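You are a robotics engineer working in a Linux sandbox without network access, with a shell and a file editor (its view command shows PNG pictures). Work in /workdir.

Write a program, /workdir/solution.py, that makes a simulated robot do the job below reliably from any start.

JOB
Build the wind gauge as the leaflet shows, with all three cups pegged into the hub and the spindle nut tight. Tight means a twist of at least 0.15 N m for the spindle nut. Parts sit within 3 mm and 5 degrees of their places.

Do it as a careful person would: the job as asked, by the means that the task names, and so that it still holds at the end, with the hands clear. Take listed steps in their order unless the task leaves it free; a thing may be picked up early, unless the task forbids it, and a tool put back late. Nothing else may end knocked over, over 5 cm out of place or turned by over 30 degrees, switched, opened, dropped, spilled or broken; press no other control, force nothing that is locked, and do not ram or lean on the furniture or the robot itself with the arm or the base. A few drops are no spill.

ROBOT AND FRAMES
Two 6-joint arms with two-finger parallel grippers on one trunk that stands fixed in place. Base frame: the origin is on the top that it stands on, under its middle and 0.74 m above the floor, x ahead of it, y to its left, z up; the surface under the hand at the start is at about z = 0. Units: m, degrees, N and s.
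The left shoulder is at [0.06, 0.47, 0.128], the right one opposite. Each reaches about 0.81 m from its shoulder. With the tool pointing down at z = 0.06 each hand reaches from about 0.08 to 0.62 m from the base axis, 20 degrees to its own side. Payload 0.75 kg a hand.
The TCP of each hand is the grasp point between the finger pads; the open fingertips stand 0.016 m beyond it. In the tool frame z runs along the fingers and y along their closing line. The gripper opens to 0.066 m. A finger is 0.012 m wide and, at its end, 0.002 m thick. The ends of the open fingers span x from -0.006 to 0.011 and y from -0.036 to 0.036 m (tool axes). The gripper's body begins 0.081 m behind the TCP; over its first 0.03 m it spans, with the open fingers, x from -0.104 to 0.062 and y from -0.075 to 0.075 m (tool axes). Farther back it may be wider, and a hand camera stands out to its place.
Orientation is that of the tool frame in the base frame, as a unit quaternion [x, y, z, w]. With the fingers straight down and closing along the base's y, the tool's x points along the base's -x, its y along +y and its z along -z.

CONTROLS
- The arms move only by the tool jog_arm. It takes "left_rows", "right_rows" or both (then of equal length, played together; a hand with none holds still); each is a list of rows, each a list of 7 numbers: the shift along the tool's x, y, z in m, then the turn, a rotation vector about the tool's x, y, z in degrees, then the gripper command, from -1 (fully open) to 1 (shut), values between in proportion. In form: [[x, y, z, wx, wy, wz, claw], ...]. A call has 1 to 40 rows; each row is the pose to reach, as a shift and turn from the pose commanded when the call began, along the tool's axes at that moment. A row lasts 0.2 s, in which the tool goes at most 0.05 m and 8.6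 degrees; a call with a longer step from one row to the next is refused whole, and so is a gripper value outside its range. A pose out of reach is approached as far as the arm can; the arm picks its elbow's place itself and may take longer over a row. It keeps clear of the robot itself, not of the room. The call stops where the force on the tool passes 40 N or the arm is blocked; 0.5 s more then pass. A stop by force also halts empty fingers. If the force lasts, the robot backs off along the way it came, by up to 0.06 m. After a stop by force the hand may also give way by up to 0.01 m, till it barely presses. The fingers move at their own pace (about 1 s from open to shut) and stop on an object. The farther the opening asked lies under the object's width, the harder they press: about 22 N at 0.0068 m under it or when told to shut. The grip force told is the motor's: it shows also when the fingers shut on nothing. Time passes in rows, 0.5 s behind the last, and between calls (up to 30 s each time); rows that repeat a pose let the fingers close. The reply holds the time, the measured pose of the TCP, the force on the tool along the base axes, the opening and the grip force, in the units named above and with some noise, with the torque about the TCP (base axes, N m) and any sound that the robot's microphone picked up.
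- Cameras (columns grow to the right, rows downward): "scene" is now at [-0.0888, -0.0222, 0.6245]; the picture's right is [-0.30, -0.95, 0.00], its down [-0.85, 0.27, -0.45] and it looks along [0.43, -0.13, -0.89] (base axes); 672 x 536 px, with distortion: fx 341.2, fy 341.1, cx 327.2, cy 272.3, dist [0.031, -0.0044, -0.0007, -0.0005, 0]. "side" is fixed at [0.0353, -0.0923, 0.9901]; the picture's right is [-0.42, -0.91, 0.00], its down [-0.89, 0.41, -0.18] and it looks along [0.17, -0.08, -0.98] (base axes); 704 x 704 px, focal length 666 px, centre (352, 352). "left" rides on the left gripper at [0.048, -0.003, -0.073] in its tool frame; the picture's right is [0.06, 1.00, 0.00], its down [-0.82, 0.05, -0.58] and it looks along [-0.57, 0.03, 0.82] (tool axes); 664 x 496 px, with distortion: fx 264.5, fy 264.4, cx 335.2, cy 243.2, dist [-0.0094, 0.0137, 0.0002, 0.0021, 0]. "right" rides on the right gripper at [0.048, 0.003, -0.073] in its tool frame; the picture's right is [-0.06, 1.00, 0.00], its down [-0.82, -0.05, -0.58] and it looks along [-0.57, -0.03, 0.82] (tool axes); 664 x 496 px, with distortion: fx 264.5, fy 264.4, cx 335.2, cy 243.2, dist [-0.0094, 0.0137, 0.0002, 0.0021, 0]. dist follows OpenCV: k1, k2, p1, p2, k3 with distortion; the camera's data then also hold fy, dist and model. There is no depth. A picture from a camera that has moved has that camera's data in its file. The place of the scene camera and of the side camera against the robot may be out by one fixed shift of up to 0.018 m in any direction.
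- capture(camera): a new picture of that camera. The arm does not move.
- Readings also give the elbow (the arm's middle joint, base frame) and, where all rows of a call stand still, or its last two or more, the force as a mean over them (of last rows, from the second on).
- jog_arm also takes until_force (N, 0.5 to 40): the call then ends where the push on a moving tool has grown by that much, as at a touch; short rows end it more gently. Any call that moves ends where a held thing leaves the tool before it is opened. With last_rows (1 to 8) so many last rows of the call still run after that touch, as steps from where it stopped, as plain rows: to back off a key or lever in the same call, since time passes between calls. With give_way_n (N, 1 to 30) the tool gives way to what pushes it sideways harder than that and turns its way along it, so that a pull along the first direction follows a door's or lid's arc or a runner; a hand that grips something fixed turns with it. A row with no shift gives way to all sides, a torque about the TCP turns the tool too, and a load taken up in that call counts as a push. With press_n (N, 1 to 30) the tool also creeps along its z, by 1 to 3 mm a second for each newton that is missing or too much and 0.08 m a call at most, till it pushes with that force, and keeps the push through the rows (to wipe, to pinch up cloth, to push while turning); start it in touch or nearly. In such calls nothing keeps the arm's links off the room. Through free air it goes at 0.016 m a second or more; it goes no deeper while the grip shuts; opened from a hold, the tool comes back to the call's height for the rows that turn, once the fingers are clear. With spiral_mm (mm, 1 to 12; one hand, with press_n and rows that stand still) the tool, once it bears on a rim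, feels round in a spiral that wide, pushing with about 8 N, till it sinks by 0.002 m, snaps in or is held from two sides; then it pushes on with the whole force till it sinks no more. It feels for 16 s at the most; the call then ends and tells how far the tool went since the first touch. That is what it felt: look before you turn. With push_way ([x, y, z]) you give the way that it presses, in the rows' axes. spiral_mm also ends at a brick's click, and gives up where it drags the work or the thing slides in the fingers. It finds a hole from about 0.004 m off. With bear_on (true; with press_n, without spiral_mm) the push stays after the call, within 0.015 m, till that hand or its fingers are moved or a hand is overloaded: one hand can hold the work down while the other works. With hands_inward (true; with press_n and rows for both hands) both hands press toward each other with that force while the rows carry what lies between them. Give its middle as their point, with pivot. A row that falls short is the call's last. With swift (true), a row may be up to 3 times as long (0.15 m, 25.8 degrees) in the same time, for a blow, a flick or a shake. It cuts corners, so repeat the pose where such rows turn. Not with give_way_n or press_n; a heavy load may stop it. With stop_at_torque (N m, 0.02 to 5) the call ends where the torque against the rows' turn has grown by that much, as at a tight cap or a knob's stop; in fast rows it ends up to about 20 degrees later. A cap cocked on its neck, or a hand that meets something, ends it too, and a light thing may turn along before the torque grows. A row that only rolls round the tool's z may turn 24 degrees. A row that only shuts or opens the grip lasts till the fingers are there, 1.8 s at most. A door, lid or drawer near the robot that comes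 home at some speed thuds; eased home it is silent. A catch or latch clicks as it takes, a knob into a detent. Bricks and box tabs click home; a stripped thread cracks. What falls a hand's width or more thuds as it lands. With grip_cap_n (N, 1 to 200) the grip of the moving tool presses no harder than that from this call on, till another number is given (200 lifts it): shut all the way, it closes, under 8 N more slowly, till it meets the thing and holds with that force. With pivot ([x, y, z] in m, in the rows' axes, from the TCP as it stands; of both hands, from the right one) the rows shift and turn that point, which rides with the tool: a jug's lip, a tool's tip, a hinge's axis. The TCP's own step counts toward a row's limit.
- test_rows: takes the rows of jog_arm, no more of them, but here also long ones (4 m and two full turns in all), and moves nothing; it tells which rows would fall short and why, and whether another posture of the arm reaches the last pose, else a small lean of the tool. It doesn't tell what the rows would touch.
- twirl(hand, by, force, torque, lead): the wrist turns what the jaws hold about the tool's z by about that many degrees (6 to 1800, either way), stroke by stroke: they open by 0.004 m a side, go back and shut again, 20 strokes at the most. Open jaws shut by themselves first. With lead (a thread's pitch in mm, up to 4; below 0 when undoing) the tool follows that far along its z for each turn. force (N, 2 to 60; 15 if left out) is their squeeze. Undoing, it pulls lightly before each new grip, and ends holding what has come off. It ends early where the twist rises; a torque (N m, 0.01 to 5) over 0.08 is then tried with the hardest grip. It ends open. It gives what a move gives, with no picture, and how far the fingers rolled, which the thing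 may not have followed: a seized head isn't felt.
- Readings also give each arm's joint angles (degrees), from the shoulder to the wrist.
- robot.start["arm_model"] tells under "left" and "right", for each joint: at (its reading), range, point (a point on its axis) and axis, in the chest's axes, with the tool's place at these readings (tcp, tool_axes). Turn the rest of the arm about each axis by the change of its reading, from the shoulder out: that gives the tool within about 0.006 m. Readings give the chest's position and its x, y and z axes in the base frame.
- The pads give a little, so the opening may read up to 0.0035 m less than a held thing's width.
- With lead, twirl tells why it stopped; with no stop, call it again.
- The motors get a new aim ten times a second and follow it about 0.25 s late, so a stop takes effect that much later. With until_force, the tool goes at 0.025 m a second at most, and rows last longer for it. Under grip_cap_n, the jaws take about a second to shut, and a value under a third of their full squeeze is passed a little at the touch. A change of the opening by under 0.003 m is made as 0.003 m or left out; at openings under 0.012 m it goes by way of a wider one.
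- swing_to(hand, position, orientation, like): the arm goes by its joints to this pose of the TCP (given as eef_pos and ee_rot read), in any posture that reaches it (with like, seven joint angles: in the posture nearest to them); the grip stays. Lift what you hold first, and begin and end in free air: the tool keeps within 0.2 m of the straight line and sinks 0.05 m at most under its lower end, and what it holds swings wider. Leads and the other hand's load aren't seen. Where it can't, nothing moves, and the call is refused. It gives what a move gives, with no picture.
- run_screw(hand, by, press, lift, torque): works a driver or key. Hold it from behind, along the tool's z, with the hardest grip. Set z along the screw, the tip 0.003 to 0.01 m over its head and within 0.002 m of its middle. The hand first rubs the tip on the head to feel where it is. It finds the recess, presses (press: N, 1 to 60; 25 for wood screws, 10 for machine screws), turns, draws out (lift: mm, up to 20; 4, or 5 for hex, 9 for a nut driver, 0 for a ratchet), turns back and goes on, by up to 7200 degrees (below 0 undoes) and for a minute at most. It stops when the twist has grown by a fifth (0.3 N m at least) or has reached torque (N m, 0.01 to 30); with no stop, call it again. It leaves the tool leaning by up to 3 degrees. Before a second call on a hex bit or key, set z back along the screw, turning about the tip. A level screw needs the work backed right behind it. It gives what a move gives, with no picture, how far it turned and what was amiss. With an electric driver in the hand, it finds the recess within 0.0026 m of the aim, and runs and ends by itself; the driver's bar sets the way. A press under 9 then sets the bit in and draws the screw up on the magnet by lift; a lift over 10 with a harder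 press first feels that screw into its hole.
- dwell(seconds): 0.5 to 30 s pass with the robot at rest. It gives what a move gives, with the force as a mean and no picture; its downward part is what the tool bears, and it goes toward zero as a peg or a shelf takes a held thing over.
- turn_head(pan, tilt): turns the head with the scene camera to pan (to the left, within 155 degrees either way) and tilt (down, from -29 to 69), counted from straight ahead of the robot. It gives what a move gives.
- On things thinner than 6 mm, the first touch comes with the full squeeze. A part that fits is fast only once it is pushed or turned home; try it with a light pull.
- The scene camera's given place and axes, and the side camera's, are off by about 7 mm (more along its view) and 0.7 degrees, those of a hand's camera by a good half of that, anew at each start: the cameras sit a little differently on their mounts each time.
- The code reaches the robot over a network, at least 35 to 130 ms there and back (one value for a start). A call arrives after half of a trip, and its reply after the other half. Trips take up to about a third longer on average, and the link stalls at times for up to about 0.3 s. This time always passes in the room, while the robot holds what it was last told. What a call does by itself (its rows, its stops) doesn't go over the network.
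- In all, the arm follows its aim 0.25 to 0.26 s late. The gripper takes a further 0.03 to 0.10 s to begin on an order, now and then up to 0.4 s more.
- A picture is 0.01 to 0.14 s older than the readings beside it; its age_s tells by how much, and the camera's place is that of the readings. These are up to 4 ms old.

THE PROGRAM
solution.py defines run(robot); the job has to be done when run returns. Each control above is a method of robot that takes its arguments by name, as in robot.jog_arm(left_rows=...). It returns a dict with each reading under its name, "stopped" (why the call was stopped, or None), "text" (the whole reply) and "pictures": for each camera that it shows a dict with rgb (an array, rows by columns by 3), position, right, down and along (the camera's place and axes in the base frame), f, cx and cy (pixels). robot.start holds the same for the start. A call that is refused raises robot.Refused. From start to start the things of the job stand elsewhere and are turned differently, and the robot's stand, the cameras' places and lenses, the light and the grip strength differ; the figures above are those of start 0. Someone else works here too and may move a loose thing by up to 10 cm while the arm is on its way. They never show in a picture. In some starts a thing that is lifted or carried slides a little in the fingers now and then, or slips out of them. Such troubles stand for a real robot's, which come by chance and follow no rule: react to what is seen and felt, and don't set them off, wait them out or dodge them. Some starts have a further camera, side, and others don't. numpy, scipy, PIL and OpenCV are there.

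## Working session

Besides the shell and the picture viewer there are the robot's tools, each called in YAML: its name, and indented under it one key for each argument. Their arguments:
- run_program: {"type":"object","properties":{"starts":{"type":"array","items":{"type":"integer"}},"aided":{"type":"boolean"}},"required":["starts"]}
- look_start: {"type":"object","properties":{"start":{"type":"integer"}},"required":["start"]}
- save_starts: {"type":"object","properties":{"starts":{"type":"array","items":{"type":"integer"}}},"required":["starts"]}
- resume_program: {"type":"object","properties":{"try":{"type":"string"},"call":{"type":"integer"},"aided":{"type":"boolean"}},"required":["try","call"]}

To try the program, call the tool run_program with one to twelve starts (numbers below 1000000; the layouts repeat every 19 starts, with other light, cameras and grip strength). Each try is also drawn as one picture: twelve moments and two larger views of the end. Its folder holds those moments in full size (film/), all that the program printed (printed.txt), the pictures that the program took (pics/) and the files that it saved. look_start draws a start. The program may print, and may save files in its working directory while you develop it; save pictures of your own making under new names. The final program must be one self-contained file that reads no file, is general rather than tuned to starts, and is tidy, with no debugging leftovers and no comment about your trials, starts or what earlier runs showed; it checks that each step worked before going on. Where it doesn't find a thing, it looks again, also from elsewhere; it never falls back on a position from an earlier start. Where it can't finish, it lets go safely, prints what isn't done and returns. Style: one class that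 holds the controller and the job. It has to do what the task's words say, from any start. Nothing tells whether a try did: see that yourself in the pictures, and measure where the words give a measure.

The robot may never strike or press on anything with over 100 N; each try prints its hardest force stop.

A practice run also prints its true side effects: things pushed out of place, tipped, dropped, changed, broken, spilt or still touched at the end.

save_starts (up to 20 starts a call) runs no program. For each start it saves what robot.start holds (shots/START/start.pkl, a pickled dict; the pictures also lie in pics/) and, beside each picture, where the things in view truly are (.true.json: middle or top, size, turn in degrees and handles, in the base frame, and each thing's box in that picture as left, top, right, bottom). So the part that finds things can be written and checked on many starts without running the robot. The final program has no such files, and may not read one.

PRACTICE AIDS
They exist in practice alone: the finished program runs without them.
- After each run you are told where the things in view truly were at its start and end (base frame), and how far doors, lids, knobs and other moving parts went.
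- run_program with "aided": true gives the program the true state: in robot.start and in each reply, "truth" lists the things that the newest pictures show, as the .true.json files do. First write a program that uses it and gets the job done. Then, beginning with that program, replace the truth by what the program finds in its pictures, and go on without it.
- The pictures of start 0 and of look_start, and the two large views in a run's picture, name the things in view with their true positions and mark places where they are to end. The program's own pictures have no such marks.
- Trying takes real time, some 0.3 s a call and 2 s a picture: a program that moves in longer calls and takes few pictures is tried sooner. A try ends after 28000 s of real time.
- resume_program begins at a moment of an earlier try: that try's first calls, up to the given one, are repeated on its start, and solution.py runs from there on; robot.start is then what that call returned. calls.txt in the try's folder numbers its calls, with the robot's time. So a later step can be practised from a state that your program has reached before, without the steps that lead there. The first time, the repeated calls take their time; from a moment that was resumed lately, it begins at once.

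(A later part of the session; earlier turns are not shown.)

```bash
cd /workdir; ls; wc -l src/*
```

```text
ba.py
build.py
camerr.pkl
crop.py
dev.py
ed.py
ex
fingerfit.pkl
fitfinger.py
fitfinger_model.py
fitparts.py
geo.py
harness.py
kin.py
layouts.py
lg.sh
mont.py
mount.pkl
off.py
old
p0.pkl
p1.pkl
p2.pkl
parts.py
pics
runs
shots
sight_a.pkl
sight_b.pkl
sight_c.pkl
solution.py
src
start0
t1.py
t10.py
t11.py
t12.py
t2.py
t20.py
t21.py
t22.py
t23.py
t24.py
t25.py
t26.py
t27.py
t28.py
t3.py
t30.py
t31.py
t32.py
t33.py
t34.py
t35.py
t4.py
t5.py
t6.py
t7.py
t8.py
t9.py
v
vis.py
  180 src/a_geometry.py
  162 src/b_shapes.py
  187 src/c_vision.py
  248 src/d_motion.py
  230 src/e_seeing.py
   77 src/f_planning.py
  272 src/g_handling.py
  105 src/h_job.py
 1461 total
```

```bash
cd /workdir; cat src/a_geometry* src/b_shapes*
```

```text
"""Builds the wind gauge: bearing, hub, three cups, rain cap and nut on the foot's spindle.

The hand cameras first calibrate both arms against the foot. Every part is then found by fitting its
outline to pictures: on the table, again in the fingers, and once more where it has been put.
"""
from contextlib import suppress
from functools import cache
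from types import SimpleNamespace as Record

import cv2
import numpy as np
from scipy.optimize import least_squares
from scipy.spatial import ConvexHull
from scipy.spatial.transform import Rotation

# ---------------------------------------------------------------- poses and arm kinematics

X, Y, Z = np.eye(3)
MM, DEG = 1e-3, np.pi / 180
SIDE = {'left': -1, 'right': 1}
UPPER_ARM, FOREARM, HAND = np.array([0.0595, 0, 0.3]), 0.3, 0.1997
AXES = (Z, Y, Y, Z, Y, Z)
LIMITS = DEG * np.array([[-172, 172], [-100, 68], [4, 174], [-172, 172], [-102, 123], [-172, 172]])
MASSES = ((1, (0.02, 0, 0.2), 0.8), (2, (0, 0, 0.11), 0.32), (3, (0, 0, 0.25), 0.41),
          (4, (0, 0, 0.04), 0.12), (5, (-0.01, 0, 0.09), 0.55))
GIVE = DEG * np.array([0.4, 0.17, 0.17, 2.5, 0.4, 3.0])  # of each joint, per N m
FRICTION = DEG * np.array([0.24, 0.55, 0.43, 0.1, 0.14, 0.3])  # the lead that a joint needs to move


def unit(v):
    v = np.asarray(v, float)
    return v / np.maximum(np.linalg.norm(v, axis=-1, keepdims=True), 1e-12)


def norm(v):
    return np.linalg.norm(v, axis=-1)


def turn(vector):
    return cv2.Rodrigues(np.asarray(vector, float))[0]


def about(axis, degrees):
    return turn(np.asarray(axis, float) * degrees * DEG)


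def rotvec(R):
    return Rotation.from_matrix(R[:3, :3]).as_rotvec()


def pose(R=None, p=(0, 0, 0)):
    T = np.eye(4)
    if R is not None:
        T[:3, :3] = R
    T[:3, 3] = p
    return T


def shift(p):
    return pose(None, p)


def nudge(x):
    """The pose for a shift and a rotation vector."""
    return pose(turn(x[3:6]), x[:3])


def inv(T):
    return pose(T[:3, :3].T, -T[:3, :3].T @ T[:3, 3])


def apply(T, P):
    return np.asarray(P, float) @ T[:3, :3].T + T[:3, 3]


def gap(A, B):
    """The shift and turn from pose A to pose B, in base axes."""
    return np.r_[B[:3, 3] - A[:3, 3], rotvec(B[:3, :3] @ A[:3, :3].T)]


def moved(T, x):
    return pose(turn(x[3:6]) @ T[:3, :3], T[:3, 3] + x[:3])


def angle(a, b):
    return np.degrees(np.arccos(np.clip(unit(a) @ unit(b), -1, 1)))


def heading(v):
    return np.degrees(np.arctan2(v[1], v[0]))


def tilt(T):
    return angle(T[:3, 2], Z)


def stood_up(T, pivot):
    """A pose turned upright about one of its points by the shortest way."""
    R = about(unit(np.cross(T[:3, 2], Z) + 1e-9 * X), tilt(T)) @ T[:3, :3]
    return pose(R, apply(T, pivot) - R @ pivot)


def grid(*axes):
    return np.stack(np.meshgrid(*axes), -1).reshape(-1, len(axes)).astype(float)


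def span(reach, step):
    return np.arange(-round(reach / step), round(reach / step) + 1) * step


def short_of(wanted, value):
    return np.maximum(wanted - value, 0)


def down(yaw=0, lean=0):
    """A tool that points down; its camera is on the side away from yaw, and lean tips the fingers toward yaw."""
    return about(Z, yaw) @ about(Y, -lean) @ np.diag([-1., 1, -1])


def shoulder(hand):
    return np.array([0.06, -0.47 * SIDE[hand], 0.128])


def links(hand, q):
    """The frame after each of the six joints, and the tool's."""
    frames, T = [], np.eye(4)
    for axis, a, step in zip(AXES, q, (shoulder(hand), 0 * Z, UPPER_ARM, 0 * Z, FOREARM * Z, 0 * Z)):
        T = T @ pose(turn(axis * a), step)
        frames.append(T)
    return frames + [T @ shift(HAND * Z)]


def tool_at(hand, q):
    return links(hand, q)[-1]


def jacobian(frames, point):
    axes = np.array([T[:3, :3] @ axis for T, axis in zip(frames, AXES)])
    return np.vstack([np.cross(axes, [point - T[:3, 3] for T in frames[:6]]).T, axes.T])


def postures(hand, T):
    """All joint angles, elbow up, that put the tool at T."""
    wrist = T[:3, 3] - HAND * T[:3, 2] - shoulder(hand)
    a, d = norm(UPPER_ARM), norm(wrist)
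    if not 0.1 < d < a + FOREARM - 0.002:
        return []
    bend = np.arccos((d * d - a * a - FOREARM ** 2) / (2 * a * FOREARM))
    crook = np.arctan2(UPPER_ARM[0], UPPER_ARM[2])
    q0 = np.arctan2(wrist[1], wrist[0])
    q1 = np.arctan2(norm(wrist[:2]), wrist[2]) - np.arctan2(FOREARM * np.sin(bend), a + FOREARM * np.cos(bend)) - crook
    q2 = bend + crook
    W = (turn(Z * q0) @ turn(Y * (q1 + q2))).T @ T[:3, :3]
    both = [np.array([q0, q1, q2, np.arctan2(s * W[1, 2], s * W[0, 2]), s * np.arccos(np.clip(W[2, 2], -1, 1)),
                      np.arctan2(s * W[2, 1], -s * W[2, 0])]) for s in (1, -1)]
    return [q for q in both if np.all(q > LIMITS[:, 0]) and np.all(q < LIMITS[:, 1])]


def posture_near(hand, T, q):
    return min(postures(hand, T), key=lambda p: np.abs(p - q).sum(), default=None)


def strain(q):
    """A cost for a posture that is near a joint's end, stretched out or twisted."""
    margins = np.r_[np.minimum(q - LIMITS[:, 0], LIMITS[:, 1] - q), abs(q[4]) - 12 * DEG, q[2] - 25 * DEG] / DEG
    return np.sum(short_of(15, margins) ** 2) / 40 + abs(q[3]) / np.pi


def sag(hand, q):
    """How far each joint's command has to lead for it to bear the arm's weight."""
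    frames = links(hand, q)
    torque = np.zeros(6)
    for last, centre, mass in MASSES:
        torque[:last + 1] += 9.81 * mass * jacobian(frames, apply(frames[last], centre))[2, :last + 1]
    return GIVE * torque


def mirror(hand):
    """The signs between an arm's readings and the joint angles used here."""
    return np.array([SIDE[hand], 1, 1, SIDE[hand], 1, SIDE[hand]])
# ---------------------------------------------------------------- shapes (given in mm)


def ring(r, z, n=48):
    a = (np.arange(n) + 0.5) * 2 * np.pi / n
    r = r / np.sqrt(np.cos(np.pi / n))
    return np.column_stack([r * np.cos(a), r * np.sin(a), np.full(n, float(z))])


def lathe(*profile, n=48):
    return np.vstack([ring(r, z, n) for r, z in profile])


def box(xs, ys, zs):
    return np.array([[x, y, z] for x in xs for y in ys for z in zs], float)


def make_shape(colour, solids, marks=(), heart=None):
    """solids: (corners, colour) of convex pieces; marks: (loop, normal of its face, colour on its right or '').

    The heart is the middle of its main patch of colour.
    """
    corners, edges, normals, sharp, colours, planes = [], [], [], [], [], []
    for points, paint in solids:
        first = sum(map(len, corners))
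        hull = ConvexHull(points * MM)
        n = hull.equations[:, :3]
        planes.append(np.unique(hull.equations.round(6), axis=0))
        corners.append(points)
        for i, (face, others) in enumerate(zip(hull.simplices, hull.neighbors)):
            for j, k in enumerate(others):
                if paint and k > i and n[i] @ n[k] < 0.99999:
                    edges.append(np.delete(face, j) + first)
                    normals.append((n[i], n[k]))
                    sharp.append(n[i] @ n[k] < 0.8)
                    colours.append(paint)
    for loop, normal, paint in marks:
        first = sum(map(len, corners))
        corners.append(loop)
        for i in range(len(loop)):
            edges.append((first + i, first + (i + 1) % len(loop)))
            normals.append((normal, normal))
            sharp.append(True)
            colours.append(paint)
    V, E = np.vstack(corners) * MM, np.array(edges)
    along = np.vstack([np.linspace(a, b, 2 + int(norm(b - a) / (6 * MM))) for a, b in V[E]])
    cloud = along[np.unique((along / (5 * MM)).round(), axis=0, return_index=True)[1]]
    middle = (V.min(0) + V.max(0)) / 2
    return Record(colour=colour, V=V, E=E, N=np.array(normals, float), sharp=np.array(sharp), colours=np.array(colours),
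                  planes=planes, cloud=cloud, middle=middle, heart=middle if heart is None else np.array(heart) * MM)


def face(inner, outer, inner_z, outer_z, side, colour):
    """The marks round a coloured ring on the upper (1) or lower (-1) side of a part."""
    return [(ring(inner, inner_z, 32)[::side], side * Z, colour), (ring(outer, outer_z)[::-side], side * Z, colour)]


def in_bowl(points):
    return points @ about(X, -90).T + [72.6, 0, 20.9]


THIRDS = [about(Z, a) for a in (0, 120, 240)]
MOUTH = box((11.6, 24.8), (-6.3, 6.3), (20.3,))[[0, 2, 3, 1]]
BOWL = lathe(*[(25 * np.cos(a), -25 * np.sin(a)) for a in np.arange(10) * np.pi / 19.5], n=40)
SHAPES = {
    'foot': make_shape('green', [(lathe((65, 0), (65, 10.3), (18.6, 19.1), n=72), 'green'),
                                 (lathe((14.6, 19.1), (11.9, 66.3), n=32), 'green'),
                                 (lathe((11.9, 66.3), (19.9, 74.4), (19.9, 82.9)), 'green'),
                                 (lathe((5, 78), (5, 135.7), n=24), 'any'),
                                 (lathe((2.7, 135.7), (2.7, 151), n=16), 'any')], [(ring(15.4, 82.9), Z, '')]),
    'bearing': make_shape('steel', [(lathe((15, 0), (15, 13.8), n=32), 'steel')],
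                          face(7.7, 12.6, 13.8, 13.8, 1, 'red') + face(7.7, 12.6, 0, 0, -1, 'red')),
    'hub': make_shape('black', [(lathe((28.9, 0), (28.9, 2.8)), 'black'), (lathe((10.4, 2.8), (10.4, 30.3), n=32), 'black')]
                      + [(box((8.4, 26.9), (-9.3, 9.3), (2.8, 20.3)) @ R.T, 'black') for R in THIRDS],
                      [(ring(5.25, 30.3, 24), Z, '')] + [(MOUTH @ R.T, Z, '') for R in THIRDS]),
    'cup': make_shape('red', [(np.vstack([box((-6, 6), (-6, 6), (1.4, 24.7)), box((-4.5, 4.5), (-4.5, 4.5), (0,))]), 'red'),
                              (box((6, 48.6), (-3.8, 3.8), (17.3, 24.5)), 'red'), (in_bowl(BOWL), 'red')],
                      [(in_bowl(ring(22.7, 0, 40)), Y, '')], (72.6, -6, 20.9)),
    'cap': make_shape('white', [(lathe((28, 0), (28, 7.8), (8.2, 11.8)), 'any')],
                      face(5.15, 28, 11.8, 7.8, 1, 'white') + face(5.15, 28, 0, 0, -1, 'white')),
    'nut': make_shape('black', [(lathe((12.6, 4), (12.6, 14), n=32), 'black'), (lathe((7, 0), (7, 4), n=24), 'black')],
                      [(ring(2.7, 14, 16), Z, 'any'), (ring(2.7, 0, 16)[::-1], -Z, 'any')]),
    'board': make_shape('wood', [(box((-80, 80), (-150, 150), (0, 8)), 'any')]),
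    'leaflet': make_shape('white', [(np.vstack([box((0, 193), (-210, 210), (0,)), box((143,), (-210, 210), (265,))]), 'white')]),
}
SHAPES['leaflet'].cloud = MM * np.array([[x, y, z] for y, z in grid(span(210, 15), np.linspace(0, 265, 18))
                                         for x in np.arange(0.54 * z - 5, 193 - 0.18 * z, 20 if abs(y) == 210 else 200)])
CUP_STAND = make_shape('wood', [(box((-9, 9), (-9, 9), (-4, 17)), 'any')])
FINGER = make_shape('black', [
    (np.vstack([[[-1.4, -0.2, 15.7], [8.1, 0.1, 16.6], [-1.4, 1.8, 15.7], [8.1, 1.7, 16.6]],
                box((-23.6, 20.9), (5.9, 28.1), (-45.7,))]), 'black'),
    (box((-5, 26), (7, 31), (-70, -33)), ''), (box((-28, 20), (6, 31), (-90, -43)), '')])
BODY = make_shape('black', [(box((-104, 62), (-75, 75), (-200, -81)), 'black'), (box((25, 72), (-25, 25), (-115, -62)), 'black')])


def fingers(opening):
    """The poses of both fingers in the tool's frame."""
    return [np.diag([1., s, 1, 1]) @ shift(Y * opening / 2) for s in (1, -1)]


def distance(shape, P):
    """About how far points lie outside a shape."""
    return np.min([(P @ planes[:, :3].T + planes[:, 3]).max(1) for planes in shape.planes], axis=0)


def hits(shape, eye, P, grow=0.0, upto=1.0):
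    """Which of the sight lines from the eye to the points pass through the shape."""
    out = np.zeros(len(P), bool)
    for planes in shape.planes:
        rate = (P - eye) @ planes[:, :3].T
        t = (grow - planes[:, :3] @ eye - planes[:, 3]) / np.where(np.abs(rate) < 1e-12, 1e-12, rate)
        out |= np.where(rate < 0, t, 0).max(1, initial=0) < np.where(rate >= 0, t, upto).min(1, initial=upto)
    return out


# ---------------------------------------------------------------- how the parts lie, are held and sit

SPINDLE_TIP, BOARD_TOP, OPEN = 0.151, 0.008, 0.066
PAD = np.array([0.003, 0, 0.011])  # where the fingers hold a part, in the tool's frame
SOCKETS = [pose(R) @ shift([0.0182, 0, 0.004]) for R in THIRDS]
BOWL_UP = about(Y, -14) @ about(X, 90)


def resting(tilts, spins=(0,)):
    """Orientations of a round part at these tilts, toward all sides."""
    return [about(Z, yaw) @ about(Y, lean) @ about(Z, spin) for lean in tilts for spin in spins
            for yaw in range(0, 360 if lean % 180 else 1, 30)]


def make_part(count, radius, seat, grips, rests):
    """Its radius from above, its height on the gauge, (width, height of the fingertips) held from above and below, and how it may lie."""
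    grips = np.array(grips) * MM
    return Record(count=count, radius=radius * MM, seat=seat * MM, grips=grips, width=grips[0, 0], rests=rests)


PARTS = {
    'cup': make_part(3, 20, 98.5, [(7.2, 0)], [about(Z, yaw) @ R for R in (np.eye(3), BOWL_UP, about(X, -90)) for yaw in range(0, 360, 15)]),
    'hub': make_part(1, 25, 94.5, [(20, 23.5), (57, 7)], resting([0], range(0, 120, 15)) + resting([95, 140, 180], (0, 30, 60, 90))),
    'cap': make_part(1, 25, 125.5, [(54, 2), (54, 8)], resting([0, 14, 90, 180])),
    'nut': make_part(1, 11, 144, [(24.7, 4), (24.7, 11)], resting([0, 25, 45, 90, 155, 180])),
    'bearing': make_part(1, 12, 80, [(29, 5.5)], resting([0, 25, 45, 90]))}


def wide(width):
    """The opening with which the fingers go round something."""
    return min(width + 0.019, OPEN)


@cache
def grasps(kind):
    """Poses of the tool in a part's frame, each with the width held and a cost."""
    found = []
    for (width, tips), side in zip(PARTS[kind].grips, (1, -1)):
        if kind == 'cup':
            ways = [(about(X, face) @ about(Y, lean) @ down(yaw), [0.025, 0, 0.0209], yaw / 60 + (lean / 25) ** 2)
                    for face, yaw, lean in grid([0, -90, 90], [0, 180], np.arange(-56, 60, 10))]
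        else:
            ways = [(down(yaw, lean + 90 * (1 - side)), (tips + side * (5 + 2 * abs(np.sin(lean * DEG))) * MM) * Z,
                     (lean / 18) ** 2 if side > 0 else 52 - abs(lean) / 3.5) for yaw, lean in grid(np.arange(0, 360, 15), span(90, 10))]
        found += [Record(T=pose(R, point - R @ PAD), width=width, cost=cost) for R, point, cost in ways]
    clear = lambda g: min(distance(FINGER, apply(inv(g.T @ F), SHAPES[kind].cloud)).min() for F in fingers(g.width + 4 * MM)) > 0.5 * MM
    return sorted(filter(clear, found), key=lambda grasp: grasp.cost)
```

```bash
cd /workdir; cat src/c_vision* src/d_motion*
```

```text
# ---------------------------------------------------------------- pictures


def soft(x, at, width):
    return 1 / (1 + np.exp(np.clip((at - x) / width, -30, 30)))


def likeness(rgb, colour):
    """From 0 to 1: how much each pixel looks like the colour."""
    r, g, b = np.moveaxis(np.log(np.maximum(rgb, 0) + 6), -1, 0)
    top, redness = rgb.max(-1), r - g - 0.55 * (g - b)
    if colour == 'red':
        return soft(redness, 0.3, 0.04)
    if colour == 'green':
        return soft(-redness, 0.09, 0.03)
    neutral = soft(redness, -0.15, 0.03) * soft(-redness, -0.3, 0.04)
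    if colour == 'wood':
        return neutral * soft(r - b, 0.46, 0.04) * soft(top, 60, 8)
    if colour in ('white', 'steel'):
        return neutral * soft(b - r, -0.44, 0.04) * soft(top, 85, 8) + (colour == 'steel') * soft(redness, 0.2, 0.04)
    return neutral * soft(40 * np.clip(b - r, -0.8, 0) - top, -88, 8)


def camera_pose(picture):
    axes = np.column_stack([picture['right'], picture['down'], picture['along']])
    return pose(Rotation.from_matrix(axes).as_matrix(), picture['position'])


def make_view(picture):
    """A picture with its lens and place; its colours are balanced on the wooden table."""
    rgb = picture['rgb'].astype(np.float32)
    r, g, b = np.moveaxis(np.log(rgb + 6), -1, 0)
    wood = (r - g > 0.12) & (r - g < 0.5) & (g - b > 0.25) & (g - b < 0.7) & (rgb[..., 1] > 70)
    if wood.mean() > 0.03:
        rgb = rgb * (np.float32([168, 124, 80]) / np.median(rgb[wood], axis=0))
    K = np.array([[picture['f'], 0, picture['cx'] - 0.5], [0, picture.get('fy', picture['f']), picture['cy'] - 0.5], [0, 0, 1]])
    return Record(rgb=rgb, T=camera_pose(picture), K=K, dist=np.array(picture.get('dist', np.zeros(5)), float), blockers=[], maps={})


def project(view, P):
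    """Pixels of points in the camera's frame."""
    z = np.maximum(P[..., 2], 1e-4)
    x, y = P[..., 0] / z, P[..., 1] / z
    k1, k2, p1, p2, k3 = view.dist
    r2 = np.minimum(x * x + y * y, 3.0)
    k = 1 + r2 * (k1 + r2 * (k2 + r2 * k3))
    return np.stack([view.K[0, 0] * (x * k + 2 * p1 * x * y + p2 * (r2 + 2 * x * x)) + view.K[0, 2],
                     view.K[1, 1] * (y * k + p1 * (r2 + 2 * y * y) + 2 * p2 * x * y) + view.K[1, 2]], -1)


def on_level(view, uv, z):
    """The points at height z that pixels show."""
    xy = cv2.undistortPoints(np.asarray(uv, float).reshape(-1, 1, 2), view.K, view.dist).reshape(-1, 2)
    rays = np.column_stack([xy, np.ones(len(xy))]) @ view.T[:3, :3].T
    return view.T[:3, 3] + rays * ((z - view.T[2, 3]) / np.minimum(rays[:, 2:], -1e-3))


def sample(image, uv):
    uv = np.clip(uv, -5, 5000).astype(np.float32)
    return cv2.remap(image, uv[..., 0], uv[..., 1], cv2.INTER_LINEAR, borderMode=cv2.BORDER_REPLICATE)


def outline(view, shape, T, blockers=(), spacing=3.0):
    """Points on the edges that a camera sees of a shape at T, behind blockers; all poses in the camera's frame."""
    eye = inv(T)[:3, 3]
    A, B = shape.V[shape.E[:, 0]], shape.V[shape.E[:, 1]]
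    painted = np.all(shape.N[:, 0] == shape.N[:, 1], 1) & (shape.colours != '')
    facing = np.einsum('ijk,ik->ij', shape.N, unit(eye - A)) > 0.3 * painted[:, None]
    rim = facing[:, 0] != facing[:, 1]
    e = np.flatnonzero((rim | shape.sharp & facing[:, 0]) & (apply(T, A)[:, 2] > 0.01) & (apply(T, B)[:, 2] > 0.01))
    length = np.minimum(norm(project(view, apply(T, A[e])) - project(view, apply(T, B[e]))), 900)
    ends = np.cumsum(length)
    s = np.arange(spacing / 2, ends[-1] if len(e) else 0, spacing)
    i = np.searchsorted(ends, s)
    t, e = 1 - (ends[i] - s) / length[i], e[i]
    P = A[e] + t[:, None] * (B[e] - A[e])
    uv = project(view, apply(T, P))
    ok = (uv > 4).all(1) & (uv < np.array(view.rgb.shape[1::-1]) - 5).all(1) & ~hits(shape, eye, P, -1e-4)
    ok &= np.minimum(t, 1 - t) * length[i] > 1.5 * (length[i] > 12)
    for other, place in blockers:
        M = inv(place) @ T
        ok &= ~hits(other, apply(M, eye), apply(M, P - 1.2 * MM * unit(P - eye)), 0.8 * MM)
    e, P, uv = e[ok], P[ok], uv[ok]
    side = unit(np.cross(B[e] - A[e], P - eye))
    side *= np.where(np.sum(side * shape.N[e].sum(1), 1) * rim[e] < 0, -1, 1)[:, None]
    n = unit(project(view, apply(T, P + 1e-5 * unit(B[e] - A[e]))) - uv)[:, ::-1] * [1, -1]
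    n *= np.sign(np.sum(n * (project(view, apply(T, P + 1e-5 * side)) - uv), 1))[:, None]
    outer = rim[e] & ~hits(shape, eye, P + 2 * side * norm(P - eye)[:, None] / view.K[0, 0], upto=9.0)
    return Record(P=P, uv=uv, n=n, outer=outer | painted[e], colours=shape.colours[e])


def find_edges(view, line, reach):
    """How far along its normal each point of an outline finds an edge, and how clear that edge is."""
    s = np.arange(-reach - 3, reach + 3.1, 0.5)
    at = line.uv[:, None] + s[:, None] * line.n[:, None]
    c = np.mean([sample(view.rgb, at + k * line.n[:, None, ::-1] * [1, -1]) for k in (-1, 0, 1)], axis=0)
    root = 20 * np.sqrt(c + 4)
    step = sum(norm(np.roll(root, k, 1) - np.roll(root, -k, 1)) for k in (1, 2)) / 2
    fits = np.full(step.shape, 0.5)
    for colour in set(line.colours[line.outer]) - {'any', 'steel'}:
        m = line.outer & (line.colours == colour)
        like = likeness(c[m], colour)
        fits[m] = np.roll(like, 4, 1) * (1 - 0.8 * np.roll(like, -4, 1))
    peak = (step >= np.roll(step, 1, 1)) & (step > np.roll(step, -1, 1)) & (np.abs(s) <= reach) & (step > 5)
    clear = fits * peak * step / (step + 25)
    best = np.argmax(clear * np.exp(-0.7 * (s / reach) ** 2), 1).clip(1, len(s) - 2)
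    rows = np.arange(len(best))
    a, b, d = step[rows, best - 1], step[rows, best], step[rows, best + 1]
    return s[best] + 0.25 * np.clip((d - a) / np.maximum(2 * b - a - d, 1e-6), -1, 1), clear[rows, best]


def fit_edges(terms, spread, reaches, slack=0.0):
    """Fits numbers x, which spread so much about zero, till outlines lie on edges.

    A term is (view, shape, pose in the camera's frame as a function of x, blockers). Blur may swell each outline a little,
    and each view may be out by about slack pixels. Gives x and the share of the outlines that found an edge.
    """
    n, views = len(spread), np.unique([id(term[0]) for term in terms])
    prior = np.diag(1 / np.square(np.r_[spread, [0.15] * len(terms), [slack + 0.001] * 2 * len(views)]))
    x, found = np.zeros(len(prior)), []
    for reach in reaches:
        rows, found = [], []
        for (view, shape, place, blockers), own in zip(terms, np.eye(len(terms))):
            line = outline(view, shape, place(x[:n]), blockers)
            if line.outer.sum() >= 8:
                J = [np.sum((project(view, apply(place(x[:n] + 1e-6 * e), line.P)) - line.uv) * line.n, 1) / 1e-6 for e in np.eye(n)]
                flaws = np.column_stack([np.outer(line.outer, own), np.kron(views == id(view), line.n)])
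                line.uv += (flaws @ x[n:])[:, None] * line.n
                off, clear = find_edges(view, line, reach)
                rows.append((np.column_stack([*J, flaws]), off, clear * (line.outer | (reach < 2.6))))
                found.extend((short_of(1, (off / 1.45) ** 2) * (clear > 0.12))[line.outer])
        if not rows:
            break
        J, off, clear = map(np.concatenate, zip(*rows))
        step = 0 * x
        for k in range(1, 6):
            w = clear / (1 + ((off - J @ step) / max(0.5, reach * 0.6 ** k)) ** 2) ** 2 / max(1, reach / 2) ** 2
            step = np.linalg.solve(prior + J.T @ (J * w[:, None]), J.T @ (w * off) - prior @ x)
        x = x + step
    return x[:n], sum(found) / max(len(found), 20)


def colour_map(view, colour, blur):
    if (colour, blur) not in view.maps:
        view.maps[colour, blur] = cv2.GaussianBlur(likeness(view.rgb, colour).astype(np.float32), (0, 0), blur)
    return view.maps[colour, blur]


def contrasts(view, shape, T, shifts, blockers=(), blur=1.5):
    """For each shift of a shape at T (camera's frame): how much more of its colours is within its outline than around."""
    line, total = outline(view, shape, T, blockers), np.zeros(len(shifts))
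    use = np.flatnonzero(line.outer & (line.colours != 'any'))
    use = use[::1 + len(use) // 70]
    for colour in set(line.colours[use]):
        own, like = use[line.colours[use] == colour], colour_map(view, colour, blur)
        uv, depth = project(view, apply(T, line.P[own]) + shifts[:, None]), (blur + 0.7) * line.n[own]
        total += np.sum(sample(like, uv - depth) - sample(like, uv + depth), 1)
    return total / max(len(use), 12)


CELL = 2.5 * MM
TABLE = np.dstack(np.meshgrid(np.arange(-0.08, 0.66, CELL), np.arange(-0.76, 0.5, CELL)))


def from_above(view, colour, z):
    """A map of the table: how much the view shows the colour at height z."""
    P = apply(inv(view.T), np.dstack([TABLE, np.full(TABLE.shape[:2], z)]))
    uv = project(view, P)
    seen = (P[..., 2] > 0.4 * norm(P)) & (uv > 0).all(-1) & (uv < view.rgb.shape[1::-1]).all(-1)
    return sample(likeness(view.rgb, colour).astype(np.float32), uv) * seen


def ring_mean(image, inner, outer):
    steps = span(outer, CELL)
    r = np.hypot(steps[:, None], steps)
    kernel = (r >= inner) & (r <= outer)
    return cv2.filter2D(image, -1, kernel / kernel.sum())


def spots(view, colour, radius, z=0.012):
    """The places, likeliest first, where a view shows a patch of this colour and size with wood or the foot around it."""
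    around = ring_mean(from_above(view, 'wood', z) + from_above(view, 'green', z), 1.3 * radius + 5 * MM, 1.6 * radius + 11 * MM)
    score = ring_mean(from_above(view, colour, z), 0, radius) * around ** 3
    peaks = (score == cv2.dilate(score, np.ones((15, 15)))) & (score > 0.05)
    return [np.r_[xy, z] for xy in TABLE[peaks][np.argsort(-score[peaks])]]


# ---------------------------------------------------------------- the controller and the job

TIGHT, FIRM = 0.15, 0.22  # the least twist on the nut and the one aimed for, in N m
STROKE = 290  # degrees
WALL = 0.58  # the arms go no farther to the left than the robot's own base
PARKED = {'left': [0.3, 0.42, 0.25], 'right': [0.3, -0.47, 0.25]}
ORDER = ('bearing', 'hub', 'cup', 'cup', 'cup', 'cap', 'nut')
TRUNK = np.vstack([lathe(*[(58 if z < 90 else 35, z) for z in range(0, 600, 20)], n=24) * MM]
                  + [lathe(*[(100 if z < 30 else 70, z) for z in range(0, 190, 20)], n=24) * MM + shoulder(hand) * [1, 1, 0] for hand in SIDE])


class Setback(Exception):
    """A step did not work out."""


class WindGaugeBuilder:
    def __init__(self, robot):
        self.robot = robot
        self.arms = {hand: Record(hand=hand, offset=np.zeros(6), trim=np.zeros((2, 6)), claw=-1.0, held=None, hold=None, parked=False)
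                     for hand in SIDE}
        self.left, self.right = self.arms['left'], self.arms['right']
        self.note(robot.start)
        for arm in self.arms.values():
            arm.mount = inv(self.tool(arm)) @ camera_pose(robot.start['pictures'][arm.hand])
            arm.aim, arm.adrift = tool_at(arm.hand, arm.read + sag(arm.hand, arm.read)), True
        self.things, self.boards, self.fixtures, self.sightings = [], [], [TRUNK], []
        self.foot, self.scene_shift, self.calibrated, self.tight = None, np.zeros(3), False, False
        self.setbacks, self.dice = 0, np.random.default_rng(0)

    # ------------------------------------------------------------ readings

    def note(self, reply):
        """Takes in a reply; the joint angles are refined by the finer reading of the tool's pose."""
        for hand, arm in self.arms.items():
            q = DEG * np.delete(reply[hand + '_joint angles'], 2) * mirror(hand)
            told = pose(Rotation.from_quat(reply[hand + '_ee_rot']).as_matrix(), reply[hand + '_eef_pos'])
            frames, weight = links(hand, q), np.repeat([1 / (0.1 * MM), 1 / (0.05 * DEG)], 3)
            A = np.vstack([jacobian(frames, frames[-1][:3, 3]) * weight[:, None], np.eye(6) / (0.04 * DEG)])
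            arm.read = q + np.linalg.lstsq(A, np.r_[gap(frames[-1], told) * weight, np.zeros(6)], rcond=None)[0]
            arm.opening, arm.twist = max(reply[hand + '_grip_width'], 0.0), reply[hand + '_torque'][2]
        return reply

    def after_move(self, arm, reply, in_contact=False):
        """Keeps track of the commanded pose and of what the hand holds."""
        self.note(reply)
        if reply['stopped'] or in_contact:
            arm.aim, arm.adrift = tool_at(arm.hand, self.command(arm, self.joints(arm), np.zeros(6))), True
        if arm.held and arm.opening < 0.5 * PARTS[arm.held.kind].width:
            lost, arm.held = arm.held, None
            self.forget(lost)
            raise Setback(f'the {lost.kind} slipped out of the fingers')
        return reply

    @staticmethod
    def joints(arm):
        return arm.read + arm.offset

    def tool(self, arm):
        return tool_at(arm.hand, self.joints(arm))

    def forget(self, thing):
        self.things = [t for t in self.things if t is not thing]

    def parts(self, kind, fitted):
        return [t for t in self.things if t.kind == kind and t.fitted == fitted]

    # ------------------------------------------------------------ moving

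    @staticmethod
    def command(arm, q, way):
        """The joint angles to ask for so that the soft joints, moving that way, end at q."""
        return q - arm.offset + sag(arm.hand, q) + way * (FRICTION + np.where(way > 0, arm.trim[0], arm.trim[1]))

    def jog(self, arm, aims, **options):
        """Plays commanded poses as rows."""
        path = []
        for A, B in zip([arm.aim] + aims, aims):
            step = gap(A, B)
            count = int(max(norm(step[:3]) / 0.045, norm(step[3:]) / (8.2 * DEG))) + 1
            path += [moved(A, step * (k + 1) / count) for k in range(count)]
        while path:
            steps = [inv(arm.aim) @ T for T in path[:40]]
            rows = [[*map(float, D[:3, 3]), *map(float, rotvec(D) / DEG), float(arm.claw)] for D in steps]
            reply = self.robot.jog_arm(**{arm.hand + '_rows': rows}, **options)
            arm.aim, path = path[:40][-1], path[40:]
            if self.after_move(arm, reply, 'press_n' in options)['stopped']:
                break
        return reply

    def swing(self, arm, q, returning=False):
        """Moves all joints evenly to these angles, and back again if the arm is stopped."""
        start = self.joints(arm)
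        way = np.sign(q - start)
        aims = [tool_at(arm.hand, self.command(arm, p, way)) for p in np.linspace(start, q, 40)]
        rows = np.cumsum([0] + [max(norm(step[:3]) / 0.035, norm(step[3:]) / (6.8 * DEG)) for step in map(gap, aims, aims[1:])])
        ends = np.interp(np.linspace(0, rows[-1], 2 + int(rows[-1]))[1:], rows, np.linspace(0, 1, 40))
        reply = self.jog(arm, [tool_at(arm.hand, self.command(arm, start + t * (q - start), way)) for t in ends])
        if not reply['stopped'] and (arm.adrift or np.abs(self.joints(arm) - q).max() > 12 * DEG):
            log('resync', arm.hand, (self.joints(arm) - q) / DEG, start / DEG, q / DEG)
            reply = self.robot.swing_to(hand=arm.hand, position=arm.aim[:3, 3].tolist(), like=np.insert(q * mirror(arm.hand) / DEG, 2, 0).tolist(),
                                        orientation=Rotation.from_matrix(arm.aim[:3, :3]).as_quat().tolist())
            arm.adrift = False
            self.after_move(arm, reply)
        if reply['stopped']:
            if not returning:
                self.swing(arm, start, True)
            raise Setback(f'the {arm.hand} arm was stopped on its way')

    def slide(self, arm, goal, speed=0.06, learn=False):
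        """Moves the tool along a straight line."""
        start, q = self.tool(arm), self.joints(arm)
        whole = gap(start, goal)
        count = int(max(norm(whole[:3]) / (0.2 * speed), norm(whole[3:]) / (5 * DEG))) + 1
        aims = []
        for k in range(1, count + 1):
            last, q = q, posture_near(arm.hand, moved(start, whole * k / count), q)
            if q is None or np.abs(q - last).max() > 40 * DEG:
                raise Setback(f'the {arm.hand} arm cannot reach that far')
            way = np.clip((q - last) * count / (0.1 * DEG), -1, 1)
            aims.append(tool_at(arm.hand, self.command(arm, q, way)))
        if self.jog(arm, aims + aims[-1:])['stopped']:
            raise Setback(f'the {arm.hand} hand met something')
        if learn:
            short = np.clip((q - self.joints(arm)) * np.sign(way), -0.25 * DEG, 0.25 * DEG) * (np.abs(way) == 1)
            arm.trim = np.clip(arm.trim + 0.8 * short * [way > 0, way < 0], -FRICTION, 0.8 * DEG)

    def settle(self, arm, goal, within=0.6 * MM, tries=7):
        """Moves the tool through free air and corrects till it is there."""
        for _ in range(tries):
            error = gap(self.tool(arm), goal)
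            if norm(error[:3]) < within and norm(error[3:]) < within / 0.08:
                break
            self.slide(arm, goal, learn=True)

    def roll(self, arm, degrees, pivot=0.0, **options):
        """Turns the hand about a line along its fingers, so far along the tool's x."""
        line = shift(pivot * X)
        angles = [*np.linspace(0, degrees, 2 + int(abs(degrees) / 8))[1:], degrees, degrees]
        return self.jog(arm, [arm.aim @ line @ pose(about(Z, a)) @ inv(line) for a in angles], **options)

    def set_jaws(self, arm, opening):
        claw = 1 - 2 * opening / OPEN
        for _ in range(2):
            if claw != arm.claw or opening and abs(arm.opening - opening) > 4 * MM:
                arm.claw = claw
                self.jog(arm, [arm.aim] * 2)

    def grip(self, arm, width):
        """Shuts the fingers, and opens them again unless they then hold something of this width."""
        self.set_jaws(arm, 0)
        if arm.opening > width + 2 * MM:
            self.jog(arm, [arm.aim] * 2)
        log('shut', arm.opening / MM)
        if abs(arm.opening - width) > 3.5 * MM:
            self.set_jaws(arm, wide(width))
            raise Setback('the fingers did not get hold')

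    # ------------------------------------------------------------ keeping clear

    def obstacles(self, *skip):
        skip = (*skip, self.left.held, self.right.held)
        return np.vstack([apply(t.T, t.shape.cloud) for t in self.things if not any(t is s for s in skip)] + self.fixtures)

    def ground(self, P, margin=3 * MM):
        """The height of the table or board under points."""
        on = [(np.abs(apply(inv(T), P)[..., :2]) < SHAPES['board'].V.max(0)[:2] + margin).all(-1) for T in self.boards]
        return BOARD_TOP * np.any(on, axis=0)

    def clearance(self, arm, q, points, opening, load=None):
        """How far the fingers with a load (shape, pose in the hand) and the rest of the arm are from the points, and all from the ground."""
        frames = links(arm.hand, q)
        T, elbow, wrist = frames[-1], frames[2][:3, 3], frames[4][:3, 3]
        along = np.clip((points - elbow) @ (wrist - elbow) / FOREARM ** 2, 0, 1)
        forearm = norm(points - elbow - along[:, None] * (wrist - elbow)).min()
        room = np.array([0.04, min(forearm, WALL - elbow[1], WALL - wrist[1]) - 0.05, wrist[2] - 0.06])
        points = points[norm(points - T[:3, 3]) < 0.27]
        for i, shape, place in [(1, BODY, T)] + [(0, FINGER, T @ F) for F in fingers(opening)] + ([(0, load[0], T @ load[1])] if load else []):
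            P, corners = apply(inv(place), points), apply(place, shape.V)
            near = P[((P > shape.V.min(0) - 0.04) & (P < shape.V.max(0) + 0.04)).all(1)]
            room[i] = min(room[i], distance(shape, near).min(initial=0.04), WALL - corners[:, 1].max())
            room[2] = min(room[2], np.min(corners[:, 2] - self.ground(corners)) - 0.008 * i)
        return room

    def effort(self, arm, path, points, opening, below=np.inf):
        """A cost for taking the tool through these poses, and the posture to begin in; none if it costs more than below."""
        best = below, None
        for first in postures(arm.hand, path[0]):
            qs = [first]
            for T in path[1:]:
                q = posture_near(arm.hand, T, qs[-1])
                if q is not None and np.abs(q - qs[-1]).max() < 50 * DEG:
                    qs.append(q)
            cost = max(map(strain, qs))
            if len(qs) == len(path) and cost < best[0]:
                room = np.min([self.clearance(arm, q, points, opening) for q in qs], axis=0) / MM
                cost += short_of([12, 30, 1], room) ** 2 @ [1 / 25, 1 / 90, 1 / 4]
                if np.all(room > [0.5, 5, -7]) and cost < best[0]:
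                    best = cost, first
        return best

    def travel(self, arm, q):
        """Swings to joint angles by the first way that keeps clear of everything; the other arm makes room first."""
        other = self.left if arm is self.right else self.right
        arm.parked = True
        self.park(other)
        arm.parked = False
        points, start = self.obstacles(), self.joints(arm)
        room = lambda p: self.clearance(arm, p, points, arm.opening, arm.held and (arm.held.shape, arm.hold))
        need = np.min([[0.022, 0.025, 0.07], room(start) - 2 * MM, room(q) - 2 * MM], axis=0)
        ways = [[]] + [[self.raised(arm, p, height) for p in ends] for height in (0.14, 0.2, 0.26, 0.33) for ends in ([start], [q], [start, q])]
        ways += [[*way[:1], self.home(arm), *way[1:]] for way in ways[::3]]
        best = -np.inf, None
        for way in ways:
            stops = [start, *way, q]
            spare = min(np.min(room(p) - need) for a, b in zip(stops, stops[1:])
                        for p in np.linspace(a, b, 2 + int(np.abs(b - a) @ [30, 30, 20, 12, 12, 6])))
            if spare > best[0]:
                best = spare, stops
            if spare >= 0:
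                break
        log('way', len(best[1]), best[0] / MM, need / MM)
        if best[0] < -0.012:
            raise Setback(f'there is no clear way for the {arm.hand} arm')
        for a, b in zip(best[1], best[1][1:]):
            if np.abs(b - a).max() > 0.2 * DEG:
                self.swing(arm, b)

    @staticmethod
    def raised(arm, q, height):
        """The posture lifted toward a height, as far as the arm reaches."""
        T = tool_at(arm.hand, q)
        for _ in range(int((height - T[2, 3]) / 0.02)):
            T = shift(0.02 * Z) @ T
            higher = posture_near(arm.hand, T, q)
            if higher is None or np.abs(higher - q).max() > 30 * DEG:
                higher = q - [0, 2.5 * DEG, 0, 0, 0, 0]
                T = tool_at(arm.hand, higher)
            q = higher
        return q

    @staticmethod
    def home(arm):
        return min(postures(arm.hand, pose(down(), PARKED[arm.hand])), key=strain)

    def park(self, arm):
        if not arm.parked:
            self.travel(arm, self.home(arm))
            arm.parked = True
```

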